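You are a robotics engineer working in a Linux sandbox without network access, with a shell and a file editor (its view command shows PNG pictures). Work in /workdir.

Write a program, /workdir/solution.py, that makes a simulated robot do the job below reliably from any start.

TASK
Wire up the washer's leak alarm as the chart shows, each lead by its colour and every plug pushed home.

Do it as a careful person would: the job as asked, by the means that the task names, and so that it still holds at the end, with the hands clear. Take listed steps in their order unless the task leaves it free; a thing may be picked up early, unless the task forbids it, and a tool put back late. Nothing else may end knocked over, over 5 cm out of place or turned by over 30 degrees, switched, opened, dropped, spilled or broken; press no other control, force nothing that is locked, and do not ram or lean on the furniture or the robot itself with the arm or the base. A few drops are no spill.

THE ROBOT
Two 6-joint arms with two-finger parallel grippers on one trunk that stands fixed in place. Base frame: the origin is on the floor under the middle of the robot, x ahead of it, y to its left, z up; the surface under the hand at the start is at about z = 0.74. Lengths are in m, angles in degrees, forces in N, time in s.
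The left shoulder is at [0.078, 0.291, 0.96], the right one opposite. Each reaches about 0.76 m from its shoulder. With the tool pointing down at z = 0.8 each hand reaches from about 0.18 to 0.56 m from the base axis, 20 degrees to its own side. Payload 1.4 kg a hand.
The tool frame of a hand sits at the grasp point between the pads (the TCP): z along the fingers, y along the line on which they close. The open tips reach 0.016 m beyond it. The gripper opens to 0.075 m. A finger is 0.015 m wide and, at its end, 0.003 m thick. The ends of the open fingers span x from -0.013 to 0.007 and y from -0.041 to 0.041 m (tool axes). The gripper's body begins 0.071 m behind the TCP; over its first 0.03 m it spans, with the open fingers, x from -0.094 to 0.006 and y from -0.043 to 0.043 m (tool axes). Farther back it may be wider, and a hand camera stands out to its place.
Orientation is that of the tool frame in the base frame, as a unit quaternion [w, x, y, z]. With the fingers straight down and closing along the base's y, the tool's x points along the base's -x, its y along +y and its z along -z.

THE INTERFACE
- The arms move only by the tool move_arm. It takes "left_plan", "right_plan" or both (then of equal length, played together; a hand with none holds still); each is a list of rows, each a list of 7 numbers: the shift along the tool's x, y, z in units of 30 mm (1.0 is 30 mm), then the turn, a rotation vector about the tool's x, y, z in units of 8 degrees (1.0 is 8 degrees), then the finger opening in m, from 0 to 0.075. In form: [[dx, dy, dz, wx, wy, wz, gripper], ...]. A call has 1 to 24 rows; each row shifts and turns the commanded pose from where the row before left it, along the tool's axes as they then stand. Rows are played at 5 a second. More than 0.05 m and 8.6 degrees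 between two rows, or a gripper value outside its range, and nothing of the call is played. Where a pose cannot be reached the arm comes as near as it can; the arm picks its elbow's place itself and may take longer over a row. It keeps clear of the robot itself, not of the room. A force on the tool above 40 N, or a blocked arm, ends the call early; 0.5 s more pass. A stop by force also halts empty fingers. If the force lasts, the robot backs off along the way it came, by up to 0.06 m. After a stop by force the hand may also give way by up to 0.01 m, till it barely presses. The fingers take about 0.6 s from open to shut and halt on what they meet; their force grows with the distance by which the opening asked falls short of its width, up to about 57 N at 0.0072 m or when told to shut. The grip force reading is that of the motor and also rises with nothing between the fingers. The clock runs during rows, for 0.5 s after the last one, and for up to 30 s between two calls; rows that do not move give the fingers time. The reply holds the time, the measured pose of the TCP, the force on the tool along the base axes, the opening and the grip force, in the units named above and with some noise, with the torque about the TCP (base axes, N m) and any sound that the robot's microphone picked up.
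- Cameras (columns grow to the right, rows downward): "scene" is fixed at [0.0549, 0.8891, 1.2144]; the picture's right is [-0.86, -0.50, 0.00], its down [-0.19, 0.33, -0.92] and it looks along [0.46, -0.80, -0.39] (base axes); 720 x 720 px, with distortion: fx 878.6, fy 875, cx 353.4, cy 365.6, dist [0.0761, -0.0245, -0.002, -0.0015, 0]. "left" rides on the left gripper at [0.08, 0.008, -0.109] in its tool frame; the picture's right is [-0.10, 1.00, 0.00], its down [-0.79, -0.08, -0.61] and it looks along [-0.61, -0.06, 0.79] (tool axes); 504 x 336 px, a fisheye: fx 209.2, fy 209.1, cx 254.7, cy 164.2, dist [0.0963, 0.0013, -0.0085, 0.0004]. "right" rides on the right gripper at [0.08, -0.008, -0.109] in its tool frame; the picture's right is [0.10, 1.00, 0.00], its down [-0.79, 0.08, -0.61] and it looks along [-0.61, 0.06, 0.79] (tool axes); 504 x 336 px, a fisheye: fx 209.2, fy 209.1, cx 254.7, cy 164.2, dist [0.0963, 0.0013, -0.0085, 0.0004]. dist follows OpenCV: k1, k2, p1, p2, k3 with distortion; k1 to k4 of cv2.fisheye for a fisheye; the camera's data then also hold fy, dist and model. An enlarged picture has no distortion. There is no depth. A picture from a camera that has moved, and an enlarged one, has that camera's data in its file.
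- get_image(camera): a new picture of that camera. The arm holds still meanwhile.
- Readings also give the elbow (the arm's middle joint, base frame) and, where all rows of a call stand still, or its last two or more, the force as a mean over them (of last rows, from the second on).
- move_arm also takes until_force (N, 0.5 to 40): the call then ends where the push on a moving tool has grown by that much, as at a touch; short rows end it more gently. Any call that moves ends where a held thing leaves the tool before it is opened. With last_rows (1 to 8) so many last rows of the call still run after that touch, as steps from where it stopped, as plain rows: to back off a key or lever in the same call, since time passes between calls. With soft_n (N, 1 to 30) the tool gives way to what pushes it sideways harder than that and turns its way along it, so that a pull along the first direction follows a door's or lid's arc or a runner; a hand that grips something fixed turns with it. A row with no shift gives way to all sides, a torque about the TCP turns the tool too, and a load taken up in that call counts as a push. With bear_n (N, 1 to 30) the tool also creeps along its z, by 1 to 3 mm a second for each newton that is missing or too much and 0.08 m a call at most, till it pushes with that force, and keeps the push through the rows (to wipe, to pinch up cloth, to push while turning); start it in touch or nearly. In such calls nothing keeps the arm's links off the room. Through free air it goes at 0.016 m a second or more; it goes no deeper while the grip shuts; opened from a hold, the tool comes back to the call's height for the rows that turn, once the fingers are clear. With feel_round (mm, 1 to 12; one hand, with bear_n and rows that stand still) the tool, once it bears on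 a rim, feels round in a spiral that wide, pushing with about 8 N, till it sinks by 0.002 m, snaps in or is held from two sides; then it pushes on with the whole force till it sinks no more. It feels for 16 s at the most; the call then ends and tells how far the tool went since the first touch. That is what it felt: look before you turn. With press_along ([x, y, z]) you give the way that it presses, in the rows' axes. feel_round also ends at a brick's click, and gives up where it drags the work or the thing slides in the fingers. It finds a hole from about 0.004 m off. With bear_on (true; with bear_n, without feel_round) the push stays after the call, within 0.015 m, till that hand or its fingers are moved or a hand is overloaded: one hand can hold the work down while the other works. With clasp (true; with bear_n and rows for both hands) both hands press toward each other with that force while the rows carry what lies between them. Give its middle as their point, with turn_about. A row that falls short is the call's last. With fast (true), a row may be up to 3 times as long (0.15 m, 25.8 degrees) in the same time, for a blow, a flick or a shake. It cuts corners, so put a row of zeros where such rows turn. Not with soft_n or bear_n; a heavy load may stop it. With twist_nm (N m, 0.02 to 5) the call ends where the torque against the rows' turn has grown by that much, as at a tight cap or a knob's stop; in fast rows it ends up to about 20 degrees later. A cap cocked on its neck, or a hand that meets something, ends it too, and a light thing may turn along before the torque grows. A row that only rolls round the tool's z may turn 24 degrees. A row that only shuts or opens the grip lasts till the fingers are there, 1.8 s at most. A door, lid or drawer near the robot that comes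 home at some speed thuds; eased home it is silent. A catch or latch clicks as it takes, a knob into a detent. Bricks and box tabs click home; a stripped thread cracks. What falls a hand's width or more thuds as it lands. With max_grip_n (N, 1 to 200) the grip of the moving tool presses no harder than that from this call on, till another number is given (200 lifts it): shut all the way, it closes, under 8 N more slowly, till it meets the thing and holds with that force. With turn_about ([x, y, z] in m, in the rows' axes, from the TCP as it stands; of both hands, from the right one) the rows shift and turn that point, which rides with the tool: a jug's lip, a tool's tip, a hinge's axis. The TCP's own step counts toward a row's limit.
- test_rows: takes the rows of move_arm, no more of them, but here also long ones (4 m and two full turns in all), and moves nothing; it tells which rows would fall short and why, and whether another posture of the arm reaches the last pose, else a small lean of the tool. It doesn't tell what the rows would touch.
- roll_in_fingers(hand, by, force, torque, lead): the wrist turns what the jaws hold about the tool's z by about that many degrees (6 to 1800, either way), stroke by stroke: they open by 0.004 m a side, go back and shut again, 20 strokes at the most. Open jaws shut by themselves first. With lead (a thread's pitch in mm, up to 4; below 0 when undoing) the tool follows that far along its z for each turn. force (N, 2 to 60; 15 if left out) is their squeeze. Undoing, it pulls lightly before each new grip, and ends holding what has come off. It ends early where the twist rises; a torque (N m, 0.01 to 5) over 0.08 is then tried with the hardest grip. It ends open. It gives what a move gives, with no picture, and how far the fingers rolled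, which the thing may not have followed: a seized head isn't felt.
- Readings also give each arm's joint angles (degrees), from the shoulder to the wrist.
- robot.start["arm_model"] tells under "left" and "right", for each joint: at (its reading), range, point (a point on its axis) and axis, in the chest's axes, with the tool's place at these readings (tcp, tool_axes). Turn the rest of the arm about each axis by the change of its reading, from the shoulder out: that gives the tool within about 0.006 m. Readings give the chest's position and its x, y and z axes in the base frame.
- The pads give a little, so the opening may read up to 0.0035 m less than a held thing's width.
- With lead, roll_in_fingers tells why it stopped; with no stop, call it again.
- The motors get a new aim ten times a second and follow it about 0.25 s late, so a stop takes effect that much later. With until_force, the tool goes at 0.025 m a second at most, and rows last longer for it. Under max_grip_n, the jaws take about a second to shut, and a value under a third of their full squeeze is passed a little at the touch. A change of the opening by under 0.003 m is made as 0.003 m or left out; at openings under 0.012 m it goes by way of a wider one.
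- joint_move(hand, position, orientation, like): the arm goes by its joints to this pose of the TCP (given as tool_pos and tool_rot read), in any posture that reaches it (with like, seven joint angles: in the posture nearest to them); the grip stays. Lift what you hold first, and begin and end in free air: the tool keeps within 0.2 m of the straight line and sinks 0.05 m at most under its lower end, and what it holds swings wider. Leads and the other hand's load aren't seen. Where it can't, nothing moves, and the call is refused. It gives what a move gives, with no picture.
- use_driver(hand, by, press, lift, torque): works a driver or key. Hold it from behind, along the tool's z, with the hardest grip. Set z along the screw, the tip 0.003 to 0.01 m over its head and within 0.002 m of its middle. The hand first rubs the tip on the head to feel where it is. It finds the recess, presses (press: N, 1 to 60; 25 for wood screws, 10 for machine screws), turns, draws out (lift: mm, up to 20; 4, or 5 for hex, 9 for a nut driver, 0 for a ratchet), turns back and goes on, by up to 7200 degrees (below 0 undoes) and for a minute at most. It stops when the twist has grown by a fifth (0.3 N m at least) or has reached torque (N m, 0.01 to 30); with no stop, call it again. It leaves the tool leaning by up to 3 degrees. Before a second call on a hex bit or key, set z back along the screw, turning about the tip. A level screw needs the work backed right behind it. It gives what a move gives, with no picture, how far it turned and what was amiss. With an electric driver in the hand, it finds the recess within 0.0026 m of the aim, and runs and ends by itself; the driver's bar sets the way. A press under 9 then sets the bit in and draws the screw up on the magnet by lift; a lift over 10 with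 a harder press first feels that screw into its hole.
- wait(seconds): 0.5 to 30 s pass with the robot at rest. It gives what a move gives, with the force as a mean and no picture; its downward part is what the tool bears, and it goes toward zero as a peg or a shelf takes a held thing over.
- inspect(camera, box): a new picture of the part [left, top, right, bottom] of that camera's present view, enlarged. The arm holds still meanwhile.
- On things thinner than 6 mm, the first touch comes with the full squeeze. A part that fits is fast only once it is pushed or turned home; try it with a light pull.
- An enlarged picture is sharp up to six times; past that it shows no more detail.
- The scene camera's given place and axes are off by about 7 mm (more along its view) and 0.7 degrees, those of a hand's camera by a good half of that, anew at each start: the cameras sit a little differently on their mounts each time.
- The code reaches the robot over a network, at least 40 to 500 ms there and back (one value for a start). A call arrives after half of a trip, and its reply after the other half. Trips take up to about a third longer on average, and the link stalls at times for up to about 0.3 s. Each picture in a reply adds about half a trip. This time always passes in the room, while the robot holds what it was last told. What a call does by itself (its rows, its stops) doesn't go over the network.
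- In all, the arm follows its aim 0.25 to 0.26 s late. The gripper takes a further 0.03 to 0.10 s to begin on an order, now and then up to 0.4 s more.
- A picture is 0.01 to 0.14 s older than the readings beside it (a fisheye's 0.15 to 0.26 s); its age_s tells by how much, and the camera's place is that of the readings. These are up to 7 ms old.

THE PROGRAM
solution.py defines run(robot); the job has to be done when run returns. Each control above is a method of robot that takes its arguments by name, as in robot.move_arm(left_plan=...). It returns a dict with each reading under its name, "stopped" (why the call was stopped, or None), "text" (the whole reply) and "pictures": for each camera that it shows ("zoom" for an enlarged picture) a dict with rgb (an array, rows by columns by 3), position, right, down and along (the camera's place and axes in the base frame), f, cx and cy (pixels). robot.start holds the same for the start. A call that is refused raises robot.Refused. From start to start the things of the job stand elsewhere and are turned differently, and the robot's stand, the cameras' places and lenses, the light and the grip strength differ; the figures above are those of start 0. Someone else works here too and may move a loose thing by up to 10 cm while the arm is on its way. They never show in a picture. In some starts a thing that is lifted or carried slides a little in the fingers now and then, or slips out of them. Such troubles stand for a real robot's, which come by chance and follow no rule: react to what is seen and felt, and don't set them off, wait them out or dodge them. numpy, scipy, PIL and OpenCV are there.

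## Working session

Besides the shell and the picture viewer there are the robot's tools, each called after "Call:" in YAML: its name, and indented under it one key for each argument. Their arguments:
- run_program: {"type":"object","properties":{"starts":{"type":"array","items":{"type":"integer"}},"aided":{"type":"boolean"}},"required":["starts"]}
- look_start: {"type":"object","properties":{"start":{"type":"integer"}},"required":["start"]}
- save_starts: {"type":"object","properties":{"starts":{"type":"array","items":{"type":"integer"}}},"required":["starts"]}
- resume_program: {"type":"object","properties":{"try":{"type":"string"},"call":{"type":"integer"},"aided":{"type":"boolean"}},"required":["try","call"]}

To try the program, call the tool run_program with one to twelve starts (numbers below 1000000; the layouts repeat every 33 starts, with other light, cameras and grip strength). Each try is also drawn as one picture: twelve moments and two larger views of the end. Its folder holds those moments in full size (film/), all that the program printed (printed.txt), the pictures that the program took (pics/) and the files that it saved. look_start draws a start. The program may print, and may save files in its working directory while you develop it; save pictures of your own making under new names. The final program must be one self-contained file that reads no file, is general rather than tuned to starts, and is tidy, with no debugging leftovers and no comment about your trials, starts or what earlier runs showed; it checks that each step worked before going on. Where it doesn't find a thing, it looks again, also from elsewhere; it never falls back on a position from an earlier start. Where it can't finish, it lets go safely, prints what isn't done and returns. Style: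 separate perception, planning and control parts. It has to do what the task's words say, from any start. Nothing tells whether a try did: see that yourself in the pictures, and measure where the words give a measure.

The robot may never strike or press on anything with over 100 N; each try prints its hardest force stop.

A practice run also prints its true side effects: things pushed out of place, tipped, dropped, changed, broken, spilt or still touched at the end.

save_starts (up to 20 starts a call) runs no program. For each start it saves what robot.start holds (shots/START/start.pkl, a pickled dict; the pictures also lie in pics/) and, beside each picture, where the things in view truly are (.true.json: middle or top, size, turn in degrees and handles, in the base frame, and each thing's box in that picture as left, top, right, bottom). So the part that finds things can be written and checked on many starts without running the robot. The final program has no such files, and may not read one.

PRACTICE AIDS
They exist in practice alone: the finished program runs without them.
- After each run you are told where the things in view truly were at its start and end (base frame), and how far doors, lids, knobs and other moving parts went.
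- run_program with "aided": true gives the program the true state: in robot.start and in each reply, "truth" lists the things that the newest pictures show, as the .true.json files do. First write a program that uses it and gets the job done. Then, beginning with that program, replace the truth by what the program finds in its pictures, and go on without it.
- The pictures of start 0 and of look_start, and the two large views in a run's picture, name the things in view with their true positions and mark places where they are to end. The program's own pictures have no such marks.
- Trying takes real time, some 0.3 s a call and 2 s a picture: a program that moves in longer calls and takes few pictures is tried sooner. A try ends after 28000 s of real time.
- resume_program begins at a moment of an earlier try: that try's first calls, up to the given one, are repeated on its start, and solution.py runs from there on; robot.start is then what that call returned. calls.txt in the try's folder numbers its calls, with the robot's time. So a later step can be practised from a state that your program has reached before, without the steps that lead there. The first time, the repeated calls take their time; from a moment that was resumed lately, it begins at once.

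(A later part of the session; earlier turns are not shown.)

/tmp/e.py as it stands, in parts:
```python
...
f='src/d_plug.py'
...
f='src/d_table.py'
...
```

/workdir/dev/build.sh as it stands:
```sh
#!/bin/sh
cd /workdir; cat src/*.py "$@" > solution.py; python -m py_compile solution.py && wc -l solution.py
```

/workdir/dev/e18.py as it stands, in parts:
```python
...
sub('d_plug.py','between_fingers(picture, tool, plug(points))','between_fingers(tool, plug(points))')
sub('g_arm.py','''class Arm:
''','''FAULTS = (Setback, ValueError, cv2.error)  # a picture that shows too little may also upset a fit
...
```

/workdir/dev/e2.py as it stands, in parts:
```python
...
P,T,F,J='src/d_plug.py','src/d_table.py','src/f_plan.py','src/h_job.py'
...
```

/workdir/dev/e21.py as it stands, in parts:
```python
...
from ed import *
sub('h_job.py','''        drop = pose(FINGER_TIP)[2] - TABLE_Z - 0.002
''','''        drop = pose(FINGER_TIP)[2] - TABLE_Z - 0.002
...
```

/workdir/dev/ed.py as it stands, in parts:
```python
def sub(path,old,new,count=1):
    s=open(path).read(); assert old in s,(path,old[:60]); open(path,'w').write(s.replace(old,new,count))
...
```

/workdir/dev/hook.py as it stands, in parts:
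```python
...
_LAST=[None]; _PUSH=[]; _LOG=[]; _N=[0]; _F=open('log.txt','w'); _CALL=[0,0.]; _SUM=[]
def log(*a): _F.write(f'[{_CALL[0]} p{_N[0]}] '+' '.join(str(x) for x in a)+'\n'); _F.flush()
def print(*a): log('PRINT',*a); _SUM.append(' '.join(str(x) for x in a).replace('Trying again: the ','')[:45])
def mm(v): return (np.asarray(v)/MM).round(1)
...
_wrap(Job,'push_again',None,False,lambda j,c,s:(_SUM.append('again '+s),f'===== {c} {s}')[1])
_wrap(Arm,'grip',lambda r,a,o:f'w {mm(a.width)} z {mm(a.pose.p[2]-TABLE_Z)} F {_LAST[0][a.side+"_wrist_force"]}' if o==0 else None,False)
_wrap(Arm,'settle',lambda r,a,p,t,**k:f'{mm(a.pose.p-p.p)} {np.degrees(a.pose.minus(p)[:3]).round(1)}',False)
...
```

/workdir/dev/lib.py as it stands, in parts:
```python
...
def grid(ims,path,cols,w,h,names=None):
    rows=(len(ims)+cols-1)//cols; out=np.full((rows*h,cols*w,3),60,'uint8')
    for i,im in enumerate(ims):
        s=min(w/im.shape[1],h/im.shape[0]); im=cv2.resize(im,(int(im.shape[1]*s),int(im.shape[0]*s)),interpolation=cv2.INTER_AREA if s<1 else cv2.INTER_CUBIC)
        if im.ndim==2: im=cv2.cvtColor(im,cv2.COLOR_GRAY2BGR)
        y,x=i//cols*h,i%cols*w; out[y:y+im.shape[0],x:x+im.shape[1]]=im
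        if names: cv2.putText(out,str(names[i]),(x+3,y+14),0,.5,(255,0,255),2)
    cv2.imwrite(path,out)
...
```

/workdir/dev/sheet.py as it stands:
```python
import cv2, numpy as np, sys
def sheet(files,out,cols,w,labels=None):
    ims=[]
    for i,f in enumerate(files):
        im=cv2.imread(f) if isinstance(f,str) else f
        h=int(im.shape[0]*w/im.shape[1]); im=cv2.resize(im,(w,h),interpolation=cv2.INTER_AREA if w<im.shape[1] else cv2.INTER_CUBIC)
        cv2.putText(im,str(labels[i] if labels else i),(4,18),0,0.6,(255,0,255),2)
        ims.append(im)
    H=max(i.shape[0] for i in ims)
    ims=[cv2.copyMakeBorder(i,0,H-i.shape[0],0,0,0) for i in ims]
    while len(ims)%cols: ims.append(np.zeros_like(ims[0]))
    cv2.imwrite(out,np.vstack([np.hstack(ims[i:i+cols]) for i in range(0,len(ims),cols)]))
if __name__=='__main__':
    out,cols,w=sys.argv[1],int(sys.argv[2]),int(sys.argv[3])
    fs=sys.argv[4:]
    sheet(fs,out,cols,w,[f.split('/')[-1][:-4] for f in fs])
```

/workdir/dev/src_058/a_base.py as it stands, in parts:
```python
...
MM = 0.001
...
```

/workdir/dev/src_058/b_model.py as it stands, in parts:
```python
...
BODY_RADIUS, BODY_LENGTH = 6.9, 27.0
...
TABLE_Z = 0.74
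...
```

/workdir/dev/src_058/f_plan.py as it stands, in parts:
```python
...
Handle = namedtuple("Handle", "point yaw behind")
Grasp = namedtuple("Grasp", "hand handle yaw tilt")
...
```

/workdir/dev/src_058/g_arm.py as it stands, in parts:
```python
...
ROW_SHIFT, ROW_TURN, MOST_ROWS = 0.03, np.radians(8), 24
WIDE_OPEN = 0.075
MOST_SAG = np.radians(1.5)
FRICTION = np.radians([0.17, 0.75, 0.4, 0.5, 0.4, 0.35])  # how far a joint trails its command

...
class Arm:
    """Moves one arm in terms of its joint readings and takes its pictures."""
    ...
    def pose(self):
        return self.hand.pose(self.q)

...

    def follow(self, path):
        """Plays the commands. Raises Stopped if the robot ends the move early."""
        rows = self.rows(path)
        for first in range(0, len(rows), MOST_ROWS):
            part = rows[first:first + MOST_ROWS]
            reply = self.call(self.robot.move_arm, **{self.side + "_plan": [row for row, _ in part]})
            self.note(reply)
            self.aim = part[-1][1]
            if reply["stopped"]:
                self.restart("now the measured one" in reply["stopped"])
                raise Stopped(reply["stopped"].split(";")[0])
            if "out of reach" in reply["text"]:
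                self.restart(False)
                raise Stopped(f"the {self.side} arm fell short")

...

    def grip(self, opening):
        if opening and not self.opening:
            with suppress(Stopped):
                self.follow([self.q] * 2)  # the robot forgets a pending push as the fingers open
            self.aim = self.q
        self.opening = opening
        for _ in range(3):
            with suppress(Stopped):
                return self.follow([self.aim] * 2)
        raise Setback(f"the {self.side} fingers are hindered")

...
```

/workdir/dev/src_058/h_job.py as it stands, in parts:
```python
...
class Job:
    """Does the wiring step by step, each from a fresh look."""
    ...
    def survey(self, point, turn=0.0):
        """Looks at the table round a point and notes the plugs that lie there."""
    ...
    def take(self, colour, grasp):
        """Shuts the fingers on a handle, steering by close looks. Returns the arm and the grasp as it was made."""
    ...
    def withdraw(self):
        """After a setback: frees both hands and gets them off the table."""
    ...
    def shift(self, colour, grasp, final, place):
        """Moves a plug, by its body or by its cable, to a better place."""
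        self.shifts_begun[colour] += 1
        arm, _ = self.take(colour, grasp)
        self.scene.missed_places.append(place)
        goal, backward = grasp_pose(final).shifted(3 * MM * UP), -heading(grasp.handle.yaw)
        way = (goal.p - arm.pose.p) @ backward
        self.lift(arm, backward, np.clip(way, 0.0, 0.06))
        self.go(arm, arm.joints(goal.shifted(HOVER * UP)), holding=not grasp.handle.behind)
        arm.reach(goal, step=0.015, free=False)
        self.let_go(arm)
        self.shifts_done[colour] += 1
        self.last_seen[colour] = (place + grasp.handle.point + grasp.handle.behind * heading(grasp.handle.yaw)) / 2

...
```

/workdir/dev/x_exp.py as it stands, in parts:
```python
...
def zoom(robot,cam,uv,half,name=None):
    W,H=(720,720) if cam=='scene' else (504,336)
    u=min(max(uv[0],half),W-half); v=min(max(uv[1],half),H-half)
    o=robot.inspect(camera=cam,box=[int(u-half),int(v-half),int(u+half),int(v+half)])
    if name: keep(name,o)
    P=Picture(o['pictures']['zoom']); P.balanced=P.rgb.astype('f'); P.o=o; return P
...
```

View /workdir/runs/058_start1036/film.png

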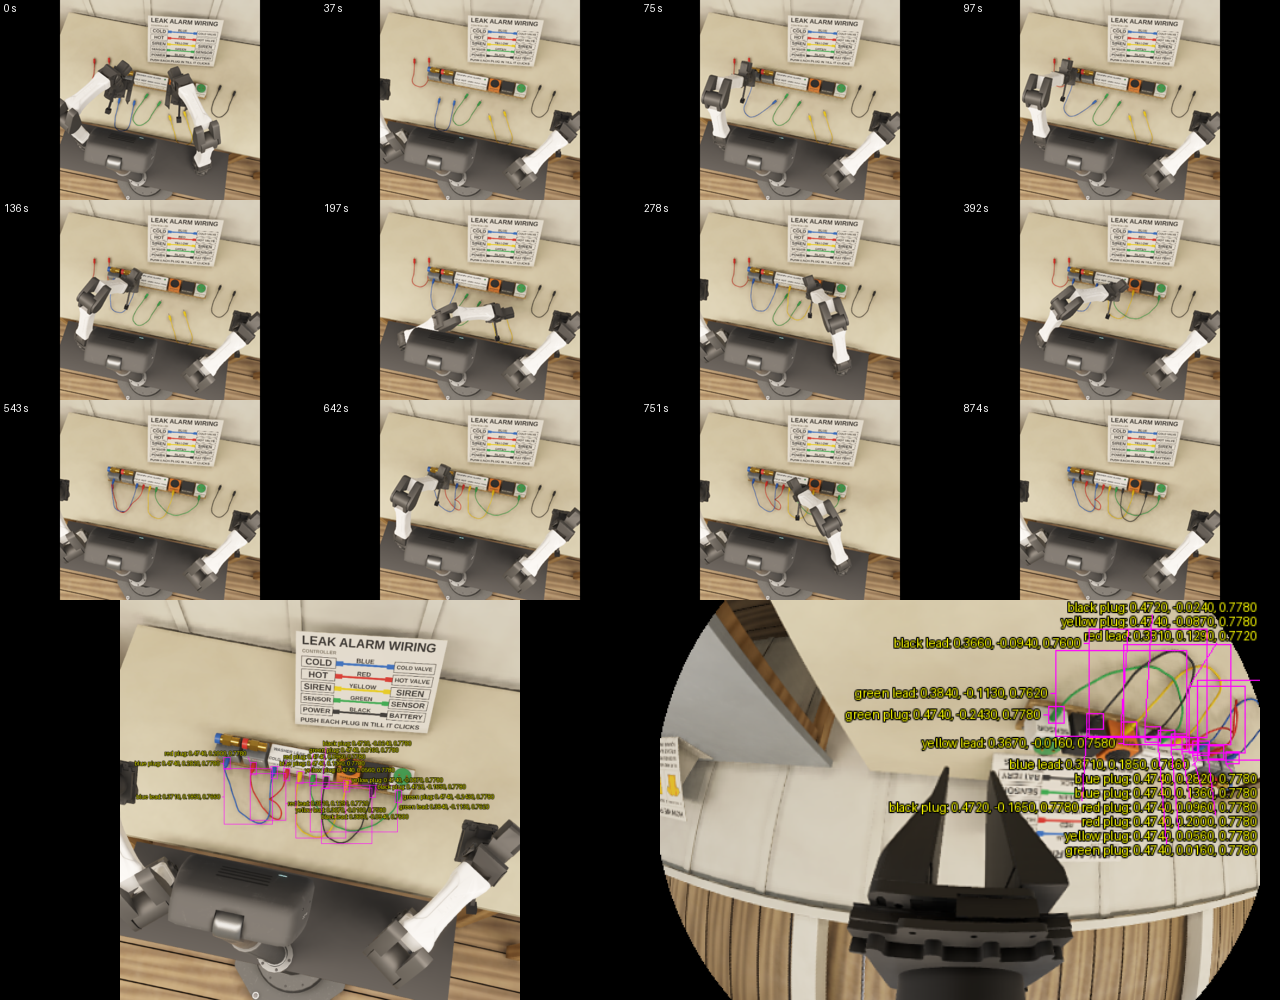

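```bash
cd /workdir && ls runs/058_start1036 && wc -l runs/058_start1036/calls.txt && head -5 runs/058_start1036/calls.txt && grep -n -i "stop\|left the\|thud" runs/058_*/calls.txt | cut -c1-220 | head -20; cmp solution.py dev/final_058.py
```

```text
calls.txt
film
film.png
pics
printed.txt
solution.py
624 runs/058_start1036/calls.txt
1 2.6 s move_arm
2 2.7 s inspect
3 5.2 s move_arm
4 8.0 s move_arm
5 8.2 s inspect
```

```bash
cd /workdir && for r in 052_start1009 052_start1011 055_start1035; do echo "== $r"; grep -B7 -A2 "did not get where" runs/$r/log.txt | cut -c1-190; done; cat dev/raw.py; cat dev/pics.py
```

```text
== 052_start1009
[534 p195]   locate_face 24 marks [' valve'] e 0.91
[534 p195]   measure_gap -0.1
[536 p196]   survey [0.57 0.29] red 0.495,0.296 20 s1.34 c0.12
[536 p196] shift ===== red left [0.412 0.263] yaw 26 tilt 15 behind 0.090 TO [0.368 0.15 ] yaw 49  plug [0.43 0.22]
[540 p197]   settle [-1.3  0.9 -2. ] [0.1 0.2 0. ]
[543 p198]   touch -2:0.2/5.8 -6:0.0/7.5 fwd -0.2
[544 p198]   grip w 2.7 z 21.2 F [-1.3, 0.4, 6.4]
[547 p198] PRINT Trying again: the left arm did not get where it was sent
[553 p199]   survey [0.46 0.4 ] red 0.493,0.290 24 s1.36 c0.09
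[553 p199] shift ===== red left [0.439 0.264] yaw 29 tilt 30 behind 0.060 TO [0.388 0.182] yaw -1  plug [0.45 0.18]
[556 p200]   settle [ 0.  -1.3  1.2] [-0.   0.1 -0.1]
[558 p201]   settle [ 0.3 -0.5  0.4] [ 0.   0.1 -0.1]
[561 p202]   touch -2:-0.1/3.5 -6:-0.6/9.8 fwd 0.3
[562 p202]   grip w 2.2 z 19.3 F [-0.9, 0.6, 5.9]
[565 p202] PRINT Trying again: the left arm did not get where it was sent
[571 p203]   survey [0.46 0.29] red 0.479,0.283 16 s0.86 c0.17
[573 p204]   survey [0.38 0.19] red 0.464,0.278 24 s0.99 c0.17
== 052_start1011
[216 p80]   measure_plug [0.4301 0.0154 0.7467] [-2.1 -2.4 -0. ] d [-0.2 -2.3 -0.2]
[217 p80]   settle [0.2 1.1 0.6] [ 0.1 -0.2 -0.4]
[218 p81]   measure_plug [0.4288 0.0163 0.747 ] [-2.1 -1.8  0. ] d [-1.2  2.   0.1]
[220 p81]   touch -2:1.2/4.4 -6:1.0/6.0 fwd -0.7
[221 p81]   grip w 12.5 z 20.4 F [-0.8, 0.0, 6.3]
[222 p82]   fit_held [-20.8   0.3  27.7] -27.3 from [-21.6   0.   27.6] -30.2 q 1.00 1.00 0.61 dtip [-0.7  0.3  0.2]
[222 p82]    hold [-18.7   0.2  26.6] -30.2 moved [-3.   0.2 -0.6] setback 9.1 [-1.8 -0. ]
[226 p82] PRINT Trying again: the right arm did not get where it was sent
[232 p83]   locate_face 15 marks ['attery', 'sensor'] e 0.70
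[232 p83]   measure_gap inf
== 055_start1035
[403 p152]   survey [0.34 0.23] 
[405 p153]   survey [0.35 0.14] 
[405 p153]   far_end [0.4783 0.3801 0.7469] 27
[405 p153] shift ===== red left [0.349 0.308] yaw 40 tilt 15 behind 0.150 TO [0.326 0.136] yaw 38  plug [0.41 0.26]
[409 p154]   settle [ 0.4  0.9 -0.8] [ 0.1 -0.1  0.3]
[412 p155]   touch -2:-2.0/3.4 -6:-2.1/5.8 fwd -0.7
[413 p155]   grip w 3.0 z 18.9 F [-2.7, 0.1, 5.3]
[416 p155] PRINT Trying again: the left arm did not get where it was sent
[422 p156]   survey [0.48 0.38] red 0.459,0.368 36 s0.92 c0.02
[424 p157]   survey [0.63 0.47] red 0.459,0.359 36 s1.05 c0.02
--
[582 p216]   survey [ 0.63 -0.29] 
[584 p217]   survey [ 0.37 -0.32] 
[586 p218]   survey [ 0.34 -0.03] bla 0.449,-0.194 -36 s1.17 c0.28
[586 p218] shift ===== black right [ 0.408 -0.166] yaw -31 tilt 15 behind 0.050 TO  [ 0.356 -0.093] yaw -1  plug [ 0.41 -0.1 ]
[591 p219]   settle [ 0.1 -1.1  0.4] [ 0.   0.  -0.1]
[594 p220]   touch -2:-1.2/5.2 -6:-1.4/7.5 fwd 0.3
[595 p220]   grip w 2.4 z 19.7 F [-1.8, -0.5, 6.9]
[598 p220] PRINT Trying again: the right arm did not get where it was sent
[604 p221]   survey [ 0.42 -0.29] 
[606 p222]   survey [ 0.37 -0.32] 
exec(open('/workdir/dev/lib.py').read())
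fs=sorted(glob.glob(f'/workdir/runs/{sys.argv[1]}/pics/*zoom.png'),key=lambda f:int(f.split('/')[-1].split('_')[0]))
ns=[int(a) for a in sys.argv[2:]]
c=min(len(ns),5 if len(ns)>8 else 4); w=1600//max(c,3)
grid([cv2.imread(fs[n-1])[::-1,::-1].copy() for n in ns],'view/a.png',c,w,w,ns)
exec(open('/workdir/dev/lib.py').read())
R=Run(sys.argv[1]); ns=[int(a) for a in sys.argv[2:]]
c=min(len(ns),5 if len(ns)>8 else 4); w=1600//max(c,3)
grid([up(R.pic(n)) for n in ns],'view/a.png',c,w,w,ns)
```

```bash
cd /workdir && for r in runs/058_*; do awk -v r=$r '{ if ($4=="inspect") n++; if ($4=="joint_move") print r, "call", $1, "t", $2, "pic", n }' $r/calls.txt; done; ls runs/058_start1042/pics | head -5; ls runs/058_start1042/pics | wc -l
```

```text
runs/058_start1036 call 358 t 513.3 pic 130
runs/058_start1038 call 604 t 828.5 pic 222
runs/058_start1042 call 551 t 718.5 pic 196
runs/058_start1042 call 568 t 741.3 pic 199
runs/058_start1044 call 536 t 834.5 pic 180
runs/058_start1047 call 571 t 994.4 pic 204
000_left.json
000_left.png
000_right.json
000_right.png
000_scene.json
482
```

```bash
cd /workdir && cat > dev/multi.py <<'EOF'
exec(open('/workdir/dev/lib.py').read())
ims=[];lab=[]
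for a in sys.argv[1:]:
    r,ns=a.split(':')
    fs=sorted(glob.glob(f'/workdir/runs/{r}/pics/*zoom.png'),key=lambda f:int(f.split('/')[-1].split('_')[0]))
    for n in ns.split(','):
        ims.append(cv2.imread(fs[int(n)-1])[::-1,::-1].copy()); lab.append(r[-4:]+':'+n)
grid(ims,'view/a.png',4,400,400,lab)
EOF
python dev/multi.py 058_start1036:128,129,130,131 058_start1038:220,221,222,223 058_start1042:194,195,196,197 058_start1044:178,179,180,181
```

```text
(no output)
```

View /workdir/view/a.png

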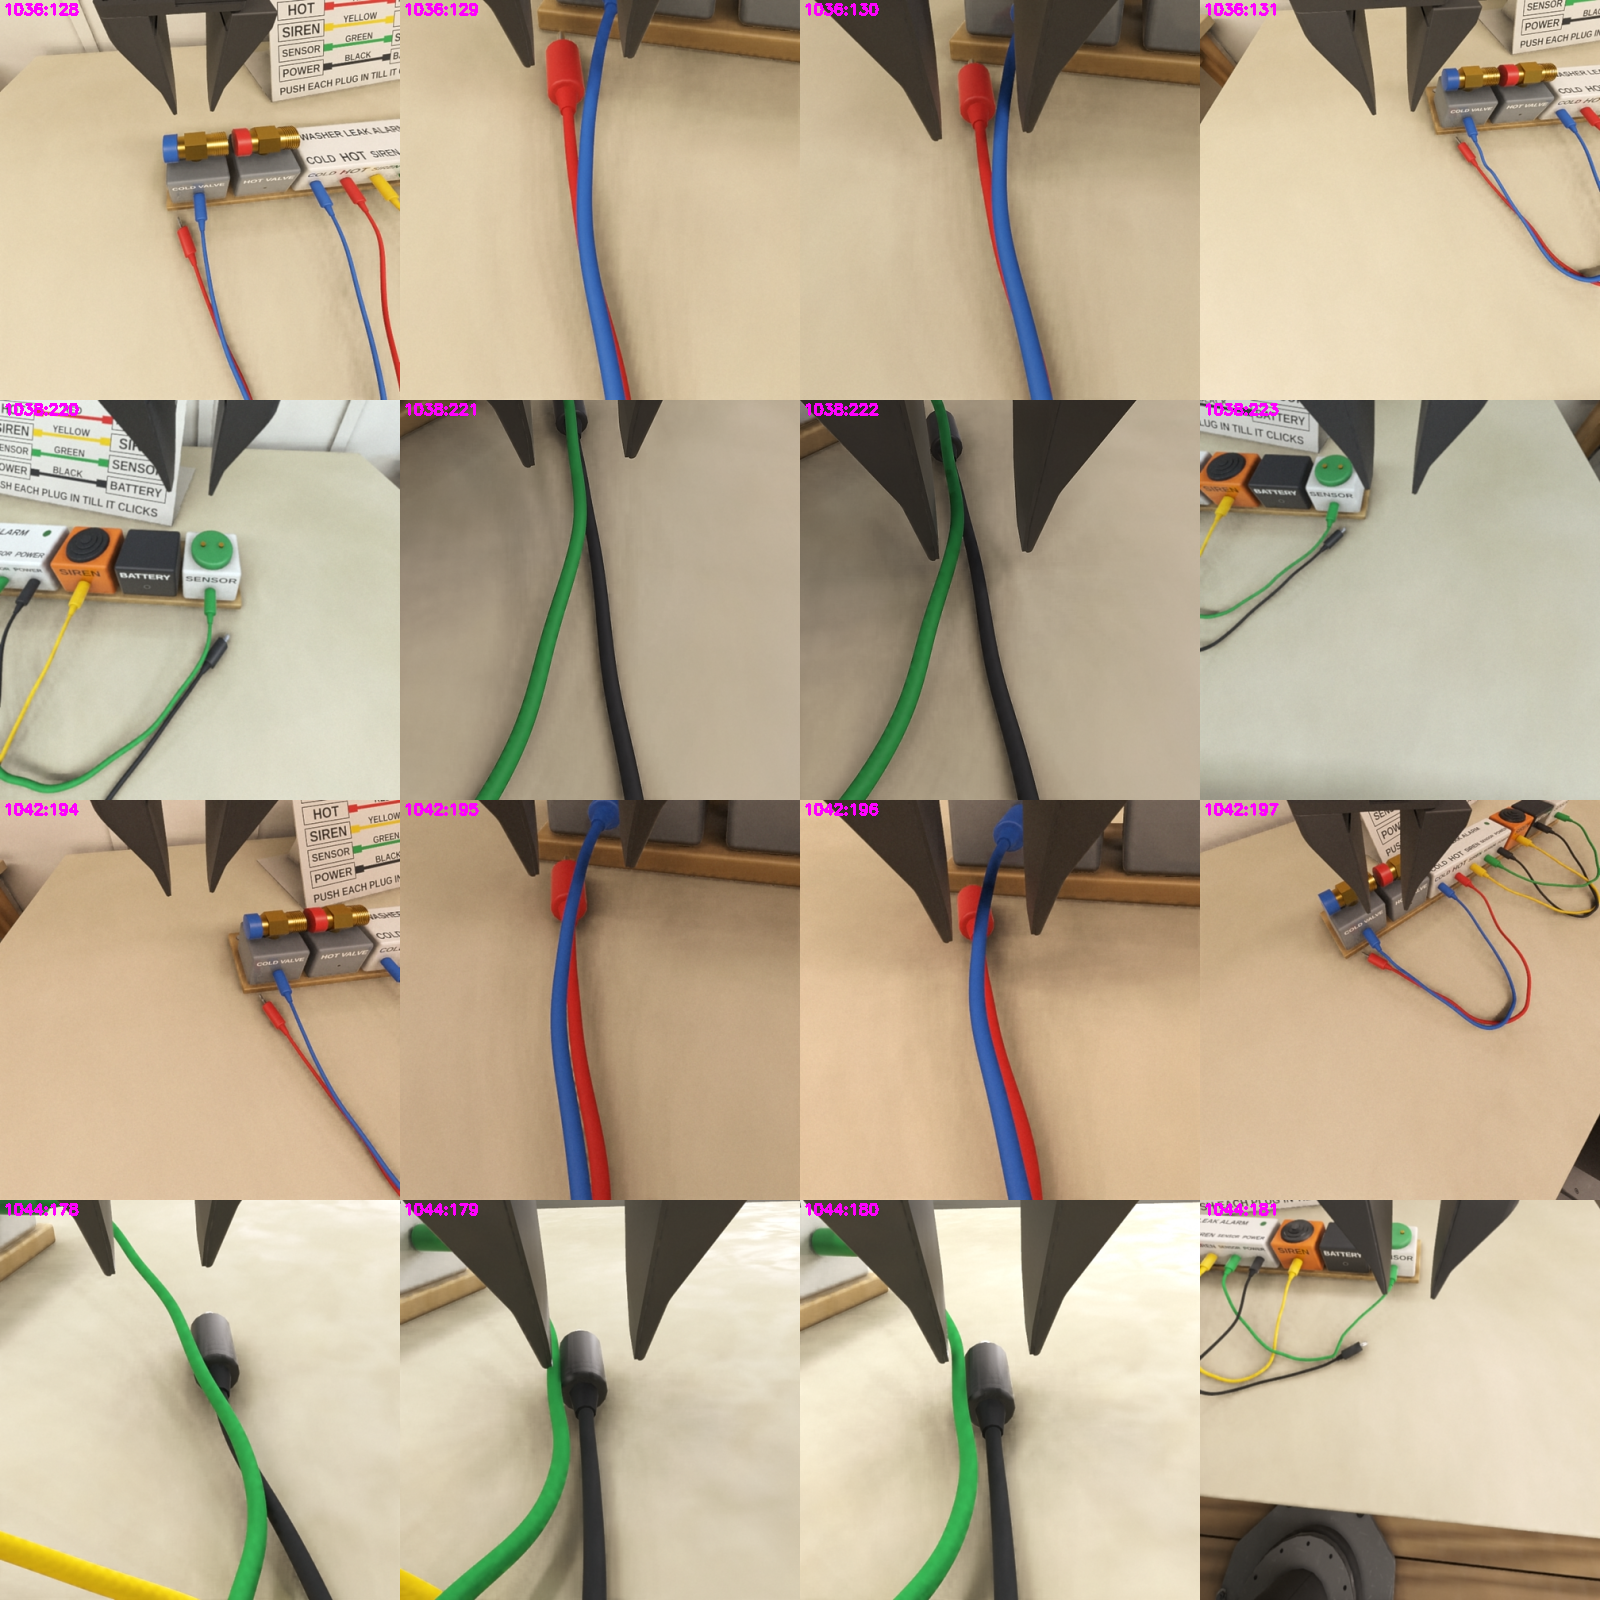

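```bash
cd /workdir && cat dev/x_res.py dev/x_cfg.py; ls runs/052_start1009/state* runs/055_start1035/state* runs/052_start1005/state* runs/053_start1017/state* runs/053_start1020/state* | grep step | tr '\n' ' '; grep -n -A14 "def strain" src/e_kin.py; grep -n "STIFF" src/*.py; for r in 053_start1017 053_start1020 052_start1003; do echo "== $r"; grep -B5 "was blocked;" runs/$r/log.txt | cut -c1-170; done
```

```text
def run(robot):
    J,a=restore(STATE,_Robot(robot))
    J.__dict__.setdefault('dead_ends',Counter()); J.__dict__.setdefault('pushed_again',set())
    global MOST_STEPS
    MOST_STEPS=STEPS
    try:
        for arm in J.arms: arm.note(robot.start)
        PRE(J); J.work(); J.finish()
    except BaseException: builtins.print(traceback.format_exc()[-900:]); log(traceback.format_exc())
    pickle.dump((None,_LOG,J.scene.calibration.state),open('log.pkl','wb'))
    builtins.print('pushes',' '.join(p for p in _PUSH if '!' in p),'home',sum(J.scene.plugged.values()),'|',' | '.join(_SUM)[:400])
STATE='/workdir/runs/055_start1024/state561step.pkl'; STEPS=8
def PRE(J):
    J.shifts_begun,J.shifts_done=Counter(),Counter(); J.parked=set(); J.failures=Counter()
    J.last_seen['black']=np.array([0.5,-0.3,0.747])
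    for arm in J.arms: arm.restart(False)
    try: J.draw_out('black','controller power')
    except Setback as s: print('DRAW',s); J.withdraw()
    J.settle_doubts()
runs/052_start1005/state106step.pkl runs/052_start1005/state153step.pkl runs/052_start1005/state209step.pkl runs/052_start1005/state247step.pkl runs/052_start1005/state24step.pkl runs/052_start1005/state304step.pkl runs/052_start1005/state346step.pkl runs/052_start1005/state369step.pkl runs/052_start1005/state408step.pkl runs/052_start1005/state457step.pkl runs/052_start1005/state472step.pkl runs/052_start1005/state523step.pkl runs/052_start1005/state549step.pkl runs/052_start1005/state61step.pkl runs/052_start1009/state147step.pkl runs/052_start1009/state194step.pkl runs/052_start1009/state237step.pkl runs/052_start1009/state24step.pkl runs/052_start1009/state289step.pkl runs/052_start1009/state345step.pkl runs/052_start1009/state390step.pkl runs/052_start1009/state408step.pkl runs/052_start1009/state463step.pkl runs/052_start1009/state534step.pkl runs/052_start1009/state551step.pkl runs/052_start1009/state569step.pkl runs/052_start1009/state589step.pkl runs/052_start1009/state66step.pkl runs/052_start1009/state83step.pkl runs/053_start1017/state133step.pkl runs/053_start1017/state177step.pkl runs/053_start1017/state233step.pkl runs/053_start1017/state24step.pkl runs/053_start1017/state251step.pkl runs/053_start1017/state305step.pkl runs/053_start1017/state324step.pkl runs/053_start1017/state369step.pkl runs/053_start1017/state414step.pkl runs/053_start1017/state431step.pkl runs/053_start1017/state472step.pkl runs/053_start1017/state527step.pkl runs/053_start1017/state607step.pkl runs/053_start1017/state628step.pkl runs/053_start1017/state655step.pkl runs/053_start1017/state84step.pkl runs/053_start1020/state113step.pkl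 runs/053_start1020/state167step.pkl runs/053_start1020/state24step.pkl runs/053_start1020/state276step.pkl runs/053_start1020/state320step.pkl runs/053_start1020/state337step.pkl runs/053_start1020/state380step.pkl runs/053_start1020/state424step.pkl runs/053_start1020/state468step.pkl runs/053_start1020/state526step.pkl runs/053_start1020/state72step.pkl runs/055_start1035/state137step.pkl runs/055_start1035/state175step.pkl runs/055_start1035/state230step.pkl runs/055_start1035/state24step.pkl runs/055_start1035/state277step.pkl runs/055_start1035/state322step.pkl runs/055_start1035/state371step.pkl runs/055_start1035/state395step.pkl runs/055_start1035/state420step.pkl runs/055_start1035/state442step.pkl runs/055_start1035/state507step.pkl runs/055_start1035/state577step.pkl runs/055_start1035/state602step.pkl runs/055_start1035/state628step.pkl runs/055_start1035/state649step.pkl runs/055_start1035/state76step.pkl 100:    def strain(self, q, point, force):
101-        """How far the soft joints have to be commanded beyond q to press with a force at a point."""
102-        return self.chain.slopes(q + self.errors[:6], point)[1][3:].T @ force / STIFFNESS
103-
104-    def line(self, q_from, q_to, step):
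105-        """Joint readings along a straight line of the fingers, in steps of at most this length."""
106-        a, b = self.pose(q_from), self.pose(q_to)
107-        count = int(np.ceil(max(np.linalg.norm(b.p - a.p) / step, np.abs(q_to - q_from).max() / (3.5 * step), 1)))
108-        path = []
109-        for share in np.arange(1, count) / count:
110-            q = q_from + share * (q_to - q_from)
111-            straight = self.solve(Pose(self.pose(q).R, a.p + share * (b.p - a.p)), q, 0.02)
112-            path.append(q if straight is None else straight)
113-        return path + [q_to]
114-
src/e_kin.py:6:STIFFNESS = np.array([80.0, 80.0, 80.0, 10.0, 10.0, 10.0])  # N m per radian
src/e_kin.py:102:        return self.chain.slopes(q + self.errors[:6], point)[1][3:].T @ force / STIFFNESS
== 053_start1017
[578 p218]   wiggle F 20 [] encgap 5.3 w 12.4
[579 p219]   fit_held [-20.    0.1  26.8] -27.9 from [-19.7   0.1  26.3] -23.0 q 0.89 0.40 0.41 dtip [ 0.4  0.  -1.5]
[579 p219]    hold [-19.5   0.1  26.4] -23.6 moved [0. 0. 0.] setback 10.3 [1.5 3.3]
[580 p220]   locate_face 13 marks [] e 0.56
[580 p220]   sight_seat front [-5.2 -0.1  1. ] tip [0.  0.4] yp [0.5 3.3]
[581 p220]   ROBOT move_arm stopped in row 9 (right hand): the arm was blocked; the commanded pose is now the measured []
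== 053_start1020
[579 p225]   fit_held [-20.2   0.4  26. ] -24.2 from [-20.2  -0.   26.5] -26.7 q 1.00 1.00 0.34 dtip [-0.2  0.4  1.1]
[579 p225]    hold [-18.8   0.2  25.3] -26.3 moved [-0.2  0.4  0.5] setback 9.0 [-0.1 -4.7]
[580 p226]   locate_face 11 marks [] e 0.59
[580 p226]   sight_seat front [-2.8  0.1 -1.3] tip [ 0.1 -0.5] yp [ 0.1 -4.7]
[581 p226]   wiggle F 20 ['snap'] encgap 0.9 w 12.9
[582 p226]   ROBOT move_arm stopped in row 9 (right hand): the arm was blocked; the commanded pose is now the measured []
== 052_start1003
[72 p34]   wiggle F 20 [] encgap 2.6 w 12.3
[73 p35]   fit_held [-21.5  -0.1  26.2] -26.3 from [-21.3  -0.2  26.6] -28.2 q 1.00 1.00 0.62 dtip [-0.   0.   0.9]
[73 p35]    hold [-18.5   0.2  21.5] -26.4 moved [-0.   0.   0.5] setback 7.0 [0.5 1.5]
[74 p36]   locate_face 10 marks [] e 0.69
[74 p36]   sight_seat front [-2.8  0.4  2.1] tip [0.3 1.7] yp [-0.3  1.5]
[75 p36]   ROBOT move_arm stopped in row 8 (left hand): the arm was blocked; the commanded pose is now the measured  []
```

```bash
cd /workdir && cat > dev/e22.py <<'EOF'
import sys; sys.path.insert(0,'../dev')
from ed import *
sub('g_arm.py','''WIDE_OPEN = 0.075
''','''WIDE_OPEN = 0.075
LIGHT_GRIP, FULL_GRIP = 6.0, 200.0
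''')
sub('g_arm.py','''    def follow(self, path):''','''    def follow(self, path, **options):''')
sub('g_arm.py','''[row for row, _ in part]})''','''[row for row, _ in part]}, **options)''')
sub('g_arm.py','''    def grip(self, opening):
''','''    def grip(self, opening, force=FULL_GRIP):
''')
sub('g_arm.py','''return self.follow([self.aim] * 2)''','''return self.follow([self.aim] * 2, max_grip_n=force)''')
sub('h_job.py','''        arm, _ = self.take(colour, grasp)
        self.scene.missed_places''','''        arm, _ = self.take(colour, grasp)
        arm.grip(0.0, LIGHT_GRIP)  # lets a plugged cable that is caught with it slip through
        self.scene.missed_places''')
EOF
(cd src && python ../dev/e22.py) && cat > dev/x_cfg.py <<'EOF'
STATE='/workdir/runs/052_start1009/state534step.pkl'; STEPS=1
def PRE(J):
    J.shifts_begun=J.__dict__.get('shifts',Counter()).copy(); J.shifts_done=J.shifts_begun.copy()
_fo=Arm.follow
def _f2(self,path,**k):
    try: return _fo(self,path,**k)
    finally:
        if not self.opening:
            L=_LAST[0]; log('   follow',len(path),k,'F',L[self.side+'_wrist_force'],'w',mm(self.width),'gf',L[self.side+'_gripper_force'],'lag',np.degrees(self.aim-self.q).round(1),mm(self.hand.pose(self.aim).p-self.pose.p))
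Arm.follow=_f2
_sh=Job.shift
def _s2(J,c,g,f,p):
    try: _sh(J,c,g,f,p)
    except Setback as s: print('SHIFT',s); J.withdraw()
    J.survey(p)
Job.shift=_s2
EOF
dev/build.sh dev/hook.py dev/x_res.py dev/x_cfg.py
```

```text
2438 solution.py
```

Call:
resume_program:
  try: "052_start1009"
  call: 534

```text
start 1009: the program ran to its end; ended at 772 s after 11 calls; force stops 0; side effects: leak blue lead is still touched; leak red lead is still touched; picture: runs/059_start1009/film.png
truly, at the start (base frame, m): blue lead middle [0.313, 0.117, 0.743]; blue plug middle [0.434, 0.111, 0.747], turned -115.0 degrees; blue plug middle [0.394, 0.027, 0.747], turned -115.0 degrees; red lead middle [0.559, 0.378, 0.743]; red plug middle [0.655, 0.447, 0.747], turned -74.0 degrees; red plug middle [0.681, 0.358, 0.747], turned -74.0 degrees; yellow lead middle [0.332, -0.113, 0.743]; yellow plug middle [0.449, -0.081, 0.747], turned -97.0 degrees; yellow plug middle [0.437, -0.172, 0.747], turned -97.0 degrees; green lead middle [0.363, 0.0, 0.743]; green plug middle [0.474, 0.048, 0.747], turned -89.0 degrees; green plug middle [0.476, -0.044, 0.747], turned -89.0 degrees; black lead middle [0.387, -0.349, 0.743]; black plug middle [0.459, -0.255, 0.747], turned -60.0 degrees; black plug middle [0.505, -0.334, 0.747], turned -60.0 degrees
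truly, at the end (base frame, m): blue lead middle [0.417, 0.205, 0.759]; blue plug middle [0.524, 0.282, 0.778], turned -90.0 degrees; blue plug middle [0.524, 0.136, 0.778], turned -90.0 degrees; red lead middle [0.411, 0.19, 0.757]; red plug middle [0.524, 0.096, 0.778], turned -90.0 degrees; red plug middle [0.502, 0.295, 0.747], turned 108.0 degrees; yellow lead middle [0.42, -0.037, 0.76]; yellow plug middle [0.524, 0.056, 0.778], turned -90.0 degrees; yellow plug middle [0.524, -0.087, 0.778], turned -90.0 degrees; green lead middle [0.433, -0.111, 0.766]; green plug middle [0.524, 0.016, 0.778], turned -90.0 degrees; green plug middle [0.524, -0.243, 0.778], turned -90.0 degrees; black lead middle [0.42, -0.075, 0.757]; black plug middle [0.522, -0.024, 0.778], turned -90.0 degrees; black plug middle [0.522, -0.165, 0.778], turned -90.0 degrees
aceback (most recent call last):
  File "solution.py", line 2419, in run
    PRE(J); J.work(); J.finish()
            ~~~~~~^^
  File "solution.py", line 2257, in work
    self.step(colour)
    ~~~~~~~~~^^^^^^^^
  File "solution.py", line 2372, in g
    def g(s,*a): snapshot(name,*a); return f(s,*a)
                                           ~^^^^^^
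  File "solution.py", line 2202, in step
    return self.shift(colour, *shift)
           ~~~~~~~~~~^^^^^^^^^^^^^^^^
  File "solution.py", line 2435, in _s2
    try: _sh(J,c,g,f,p)
         ~~~^^^^^^^^^^^
  File "solution.py", line 2317, in g
    r=f(*a,**k)
  File "solution.py", line 1929, in shift
    arm.grip(0.0, LIGHT_GRIP)  # lets a plugged cable that is caught with it slip through
    ~~~~~~~~^^^^^^^^^^^^^^^^^
  File "solution.py", line 2320, in g
    t=show(r,*a,**k)
TypeError: <lambda>() takes 3 positional arguments but 4 were given

pushes  home 9 | shift red
```

```bash
cd /workdir && sed -i "s/_wrap(Arm,'grip',lambda r,a,o:/_wrap(Arm,'grip',lambda r,a,o,*x:/" dev/hook.py && dev/build.sh dev/hook.py dev/x_res.py dev/x_cfg.py
```

```text
2438 solution.py
```

Call:
resume_program:
  try: "052_start1009"
  call: 534

```text
start 1009: the program ran to its end; ended at 794 s after 23 calls; force stops 0; side effects: none; picture: runs/060_start1009/film.png
truly, at the start (base frame, m): blue lead middle [0.313, 0.117, 0.743]; blue plug middle [0.434, 0.111, 0.747], turned -115.0 degrees; blue plug middle [0.394, 0.027, 0.747], turned -115.0 degrees; red lead middle [0.559, 0.378, 0.743]; red plug middle [0.655, 0.447, 0.747], turned -74.0 degrees; red plug middle [0.681, 0.358, 0.747], turned -74.0 degrees; yellow lead middle [0.332, -0.113, 0.743]; yellow plug middle [0.449, -0.081, 0.747], turned -97.0 degrees; yellow plug middle [0.437, -0.172, 0.747], turned -97.0 degrees; green lead middle [0.363, 0.0, 0.743]; green plug middle [0.474, 0.048, 0.747], turned -89.0 degrees; green plug middle [0.476, -0.044, 0.747], turned -89.0 degrees; black lead middle [0.387, -0.349, 0.743]; black plug middle [0.459, -0.255, 0.747], turned -60.0 degrees; black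 plug middle [0.505, -0.334, 0.747], turned -60.0 degrees
truly, at the end (base frame, m): blue lead middle [0.425, 0.235, 0.767]; blue plug middle [0.524, 0.282, 0.778], turned -90.0 degrees; blue plug middle [0.524, 0.136, 0.778], turned -91.0 degrees; red lead middle [0.434, 0.219, 0.772]; red plug middle [0.524, 0.096, 0.778], turned -91.0 degrees; red plug middle [0.475, 0.295, 0.748], turned 111.0 degrees; yellow lead middle [0.42, -0.037, 0.76]; yellow plug middle [0.524, 0.056, 0.778], turned -90.0 degrees; yellow plug middle [0.524, -0.087, 0.778], turned -90.0 degrees; green lead middle [0.433, -0.111, 0.766]; green plug middle [0.524, 0.016, 0.778], turned -90.0 degrees; green plug middle [0.524, -0.243, 0.778], turned -90.0 degrees; black lead middle [0.42, -0.075, 0.757]; black plug middle [0.522, -0.024, 0.778], turned -90.0 degrees; black plug middle [0.522, -0.165, 0.778], turned -90.0 degrees
pushes  home 9 | shift red | Not done: the red plug at hot valve
```

```bash
cd /workdir && cut -c1-200 runs/060_start1009/log.txt
```

```text
[2 p1]   survey [0.57 0.29] red 0.492,0.297 24 s1.32 c0.14
[4 p2]   survey [0.4 0.1] red 0.485,0.298 16 s1.31 c0.22
[4 p2]   far_end [0.352  0.2531 0.7469] 69
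[4 p2] shift ===== red left [0.344 0.196] yaw -59 tilt 22 behind 0.060 TO [0.436 0.302] yaw -59  plug [0.44 0.36]
[8 p3]   settle [-1.3  0.3 -1.2] [ 0.1  0.3 -0. ]
[11 p4]   touch -2:0.4/5.9 -6:0.1/10.5 fwd -0.6
[12 p4]    follow 2 {'max_grip_n': 200.0} F [-2.1, 0.7, 12.1] w 3.0 gf 49.7 lag [-0.1  1.9  0.2 -2.6  0.5 -1.1] [ 4.2  0.8 -8.7]
[12 p4]   grip w 3.0 z 20.5 F [-2.1, 0.7, 12.1]
[13 p4]    follow 2 {'max_grip_n': 6.0} F [-1.0, 1.4, 9.6] w 3.7 gf 9.0 lag [-0.1  1.8  0.1 -1.9  0.5 -1.1] [ 2.   1.8 -8.7]
[13 p4]   grip w 3.7 z 20.5 F [-1.0, 1.4, 9.6]
[14 p4]    follow 1 {} F [0.2, -0.2, -1.9] w 3.7 gf 9.2 lag [-0.1 -0.7 -0.8  1.   0.1 -0.8] [ 5.1 -0.5  5.7]
[15 p4]    follow 8 {} F [-0.1, -0.1, -0.7] w 3.7 gf 9.3 lag [ 0.1 -0.5 -1.1  1.5  0.2 -0.7] [ 3.  -0.8  6. ]
[16 p4]    follow 7 {} F [-0.6, -4.2, -0.9] w 3.7 gf 9.0 lag [-1.5  1.  -1.3  2.3  3.  -0.3] [-3.8 18.  -3. ]
[17 p4]    follow 4 {} F [0.5, -6.3, 2.2] w 3.7 gf 9.0 lag [-1.8  1.2  0.2  1.3  5.2 -0.5] [-11.6  26.1  -9.8]
[18 p4]    follow 2 {} F [0.6, -1.2, 1.2] w 3.7 gf 9.2 lag [-0.1  0.   0.   0.2  1.7 -0. ] [-1.2  5.7 -1.1]
[22 p5]   survey [0.44 0.36] red 0.463,0.294 24 s1.27 c0.15; red 0.377,0.255 -152 s1.00 c0.14
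[23 p5] PRINT Not done: the red plug at hot valve
```

```bash
cd /workdir && cat >> dev/x_cfg.py <<'EOF'
def forced(J,colour,side,pt,yaw,tilt,behind,to,yaw2,place):
    hand=next(a.hand for a in J.arms if a.side==side); z=TABLE_Z+BODY_RADIUS*MM
    g=Grasp(hand,Handle(np.r_[pt,z],np.radians(yaw),behind),np.radians(yaw),np.radians(tilt))
    f=g._replace(handle=g.handle._replace(point=np.r_[to,z]),yaw=np.radians(yaw2))
    J.shift(colour,g,f,np.r_[place,z])
_pre=PRE; STEPS=0
def PRE(J):
    _pre(J); forced(J,'red','left',[0.412,0.263],26,15,0.09,[0.368,0.15],49,[0.43,0.22])
EOF
grep -n -A8 "^def cable_of" src/*.py; grep -n -A16 "def cable_near" src/*.py; dev/build.sh dev/hook.py dev/x_res.py dev/x_cfg.py
```

```text
src/d_table.py:154:def cable_of(plug):
src/d_table.py-155-    """Points along a sighted plug's cable, as far as its view shows it."""
src/d_table.py-156-    return plug.view.trace(plug.colour, plug.middle - 0.02 * heading(plug.yaw), plug.yaw + np.pi, 0.23)
src/d_table.py-157-
src/d_table.py-158-
src/d_table.py-159-def best_traced(plug, sightings):
src/d_table.py-160-    """Of the sightings of this plug, one that also shows much of its cable."""
src/d_table.py-161-    same = [each for each in sightings if each.colour == plug.colour
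src/d_table.py-162-            and np.linalg.norm(each.middle - plug.middle) < 0.025 and abs(wrap(each.yaw - plug.yaw)) < 0.5]
src/d_table.py:91:    def cable_near(self, colour, point, yaw):
src/d_table.py-92-        """The point and direction of the cable that runs closest to an expected one; None if there is none."""
src/d_table.py-93-        ridge = cv2.GaussianBlur(self.maps[colour], (0, 0), 1.2)
src/d_table.py-94-        offsets, turns = np.meshgrid(np.arange(-25, 25.1, 0.5) * MM, np.radians(np.arange(-36, 37, 3.0)))
src/d_table.py-95-        middles = point + offsets[..., None] * heading(yaw + np.pi / 2)
src/d_table.py-96-        lines = middles[:, :, None] + heading(yaw + turns)[:, :, None] * np.arange(-12, 13, 3)[:, None] * MM
src/d_table.py-97-        scores = self.at(ridge, lines).mean(-1) - 10 * np.abs(offsets) - 0.2 * np.abs(turns)
src/d_table.py-98-        best = np.unravel_index(scores.argmax(), scores.shape)
src/d_table.py-99-        return (middles[best], yaw + turns[best]) if scores.max() > 0.25 else None
src/d_table.py-100-
src/d_table.py-101-    def clutter(self, colour, point, yaw, radius, raised):
src/d_table.py-102-        """How much (0 to 1) of the fingers' room round a plug or cable is taken; raised leads may hang in the air."""
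src/d_table.py-103-        along = np.arange(-2 * radius, 8.5, 2)
src/d_table.py-104-        beside, over = patch(along, np.arange(radius + 3.5, 17.1, 1.5)), patch(along, (radius / 4, radius * 3 / 4))
src/d_table.py-105-        frame, eye = Pose(rot(UP * yaw), point), self.picture.pose.p
src/d_table.py-106-
src/d_table.py-107-        def share(room, height, colours):
2446 solution.py
```

Call:
resume_program:
  try: "052_start1009"
  call: 534

```text
start 1009: the program ran to its end; ended at 786 s after 18 calls; force stops 0; side effects: none; picture: runs/061_start1009/film.png
truly, at the start (base frame, m): blue lead middle [0.313, 0.117, 0.743]; blue plug middle [0.434, 0.111, 0.747], turned -115.0 degrees; blue plug middle [0.394, 0.027, 0.747], turned -115.0 degrees; red lead middle [0.559, 0.378, 0.743]; red plug middle [0.655, 0.447, 0.747], turned -74.0 degrees; red plug middle [0.681, 0.358, 0.747], turned -74.0 degrees; yellow lead middle [0.332, -0.113, 0.743]; yellow plug middle [0.449, -0.081, 0.747], turned -97.0 degrees; yellow plug middle [0.437, -0.172, 0.747], turned -97.0 degrees; green lead middle [0.363, 0.0, 0.743]; green plug middle [0.474, 0.048, 0.747], turned -89.0 degrees; green plug middle [0.476, -0.044, 0.747], turned -89.0 degrees; black lead middle [0.387, -0.349, 0.743]; black plug middle [0.459, -0.255, 0.747], turned -60.0 degrees; black plug middle [0.505, -0.334, 0.747], turned -60.0 degrees
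truly, at the end (base frame, m): blue lead middle [0.416, 0.209, 0.761]; blue plug middle [0.524, 0.282, 0.778], turned -90.0 degrees; blue plug middle [0.524, 0.136, 0.778], turned -90.0 degrees; red lead middle [0.4, 0.175, 0.761]; red plug middle [0.524, 0.096, 0.778], turned -90.0 degrees; red plug middle [0.482, 0.279, 0.747], turned 109.0 degrees; yellow lead middle [0.42, -0.037, 0.76]; yellow plug middle [0.524, 0.056, 0.778], turned -90.0 degrees; yellow plug middle [0.524, -0.087, 0.778], turned -90.0 degrees; green lead middle [0.433, -0.111, 0.766]; green plug middle [0.524, 0.016, 0.778], turned -90.0 degrees; green plug middle [0.524, -0.243, 0.778], turned -90.0 degrees; black lead middle [0.42, -0.075, 0.757]; black plug middle [0.522, -0.024, 0.778], turned -90.0 degrees; black plug middle [0.522, -0.165, 0.778], turned -90.0 degrees
pushes  home 9 | shift red | SHIFT the left arm did not get where it was s | Not done: the red plug at hot valve
```

```bash
cd /workdir && cut -c1-200 runs/061_start1009/log.txt; echo 'LIGHT_GRIP=200.0' >> dev/x_cfg.py; dev/build.sh dev/hook.py dev/x_res.py dev/x_cfg.py
```

```text
[0 p0] shift ===== red left [0.412 0.263] yaw 26 tilt 15 behind 0.090 TO [0.368 0.15 ] yaw 49  plug [0.43 0.22]
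[3 p1]   settle [-0.9 -0.8 -0.2] [0.  0.3 0.4]
[6 p2]   touch -2:0.3/5.3 -6:0.1/8.3 fwd -0.5
[7 p2]    follow 2 {'max_grip_n': 200.0} F [-0.3, 0.0, 7.9] w 2.7 gf 49.9 lag [-0.2  1.9  0.3 -1.7 -0.8 -0.6] [ -1.8  -0.5 -11.3]
[7 p2]   grip w 2.7 z 20.9 F [-0.3, 0.0, 7.9]
[8 p2]    follow 2 {'max_grip_n': 6.0} F [-0.7, 0.1, 8.7] w 3.5 gf 8.2 lag [-0.2  1.9  0.3 -1.6 -0.7 -0.7] [ -2.3  -0.2 -11.3]
[8 p2]   grip w 3.5 z 20.9 F [-0.7, 0.1, 8.7]
[9 p2]    follow 1 {} F [-0.6, -0.3, -2.2] w 3.5 gf 8.7 lag [-0.  -1.1 -0.9  1.1 -0.3 -0.6] [ 5.4 -0.8  9.3]
[10 p2]    follow 12 {} F [5.5, 1.9, -3.3] w 3.5 gf 8.3 lag [ 0.7 -0.7 -0.2  6.9 -2.1 -0.6] [-27.6  -4.7   1.6]
[11 p2] PRINT SHIFT the left arm did not get where it was sent
[12 p2]    follow 5 {} F [-1.5, -1.1, 1.5] w 3.5 gf 9.0 lag [ 0.   0.5  0.4 -1.2 -0.5 -0.2] [-0.  -1.5 -3.3]
[13 p2]    follow 2 {} F [-1.0, -0.2, 0.3] w 3.5 gf 8.2 lag [ 0.   0.   0.  -0.1 -0.1 -0. ] [ 0.1 -0.5 -0.2]
[17 p3]   survey [0.43 0.22] red 0.470,0.277 16 s1.30 c0.13
[18 p3] PRINT Not done: the red plug at hot valve
2447 solution.py
```

Call:
resume_program:
  try: "052_start1009"
  call: 534

```text
start 1009: the program ran to its end; ended at 786 s after 18 calls; force stops 0; side effects: none; picture: runs/062_start1009/film.png
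truly, at the start (base frame, m): blue lead middle [0.313, 0.117, 0.743]; blue plug middle [0.434, 0.111, 0.747], turned -115.0 degrees; blue plug middle [0.394, 0.027, 0.747], turned -115.0 degrees; red lead middle [0.559, 0.378, 0.743]; red plug middle [0.655, 0.447, 0.747], turned -74.0 degrees; red plug middle [0.681, 0.358, 0.747], turned -74.0 degrees; yellow lead middle [0.332, -0.113, 0.743]; yellow plug middle [0.449, -0.081, 0.747], turned -97.0 degrees; yellow plug middle [0.437, -0.172, 0.747], turned -97.0 degrees; green lead middle [0.363, 0.0, 0.743]; green plug middle [0.474, 0.048, 0.747], turned -89.0 degrees; green plug middle [0.476, -0.044, 0.747], turned -89.0 degrees; black lead middle [0.387, -0.349, 0.743]; black plug middle [0.459, -0.255, 0.747], turned -60.0 degrees; black plug middle [0.505, -0.334, 0.747], turned -60.0 degrees
truly, at the end (base frame, m): blue lead middle [0.418, 0.203, 0.764]; blue plug middle [0.524, 0.282, 0.778], turned -90.0 degrees; blue plug middle [0.524, 0.136, 0.778], turned -90.0 degrees; red lead middle [0.415, 0.184, 0.757]; red plug middle [0.524, 0.096, 0.778], turned -90.0 degrees; red plug middle [0.508, 0.298, 0.747], turned 118.0 degrees; yellow lead middle [0.42, -0.037, 0.76]; yellow plug middle [0.524, 0.056, 0.778], turned -90.0 degrees; yellow plug middle [0.524, -0.087, 0.778], turned -90.0 degrees; green lead middle [0.433, -0.111, 0.766]; green plug middle [0.524, 0.016, 0.778], turned -90.0 degrees; green plug middle [0.524, -0.243, 0.778], turned -90.0 degrees; black lead middle [0.42, -0.075, 0.757]; black plug middle [0.522, -0.024, 0.778], turned -90.0 degrees; black plug middle [0.522, -0.165, 0.778], turned -90.0 degrees
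pushes  home 9 | shift red | SHIFT the left arm did not get where it was s | Not done: the red plug at hot valve
```

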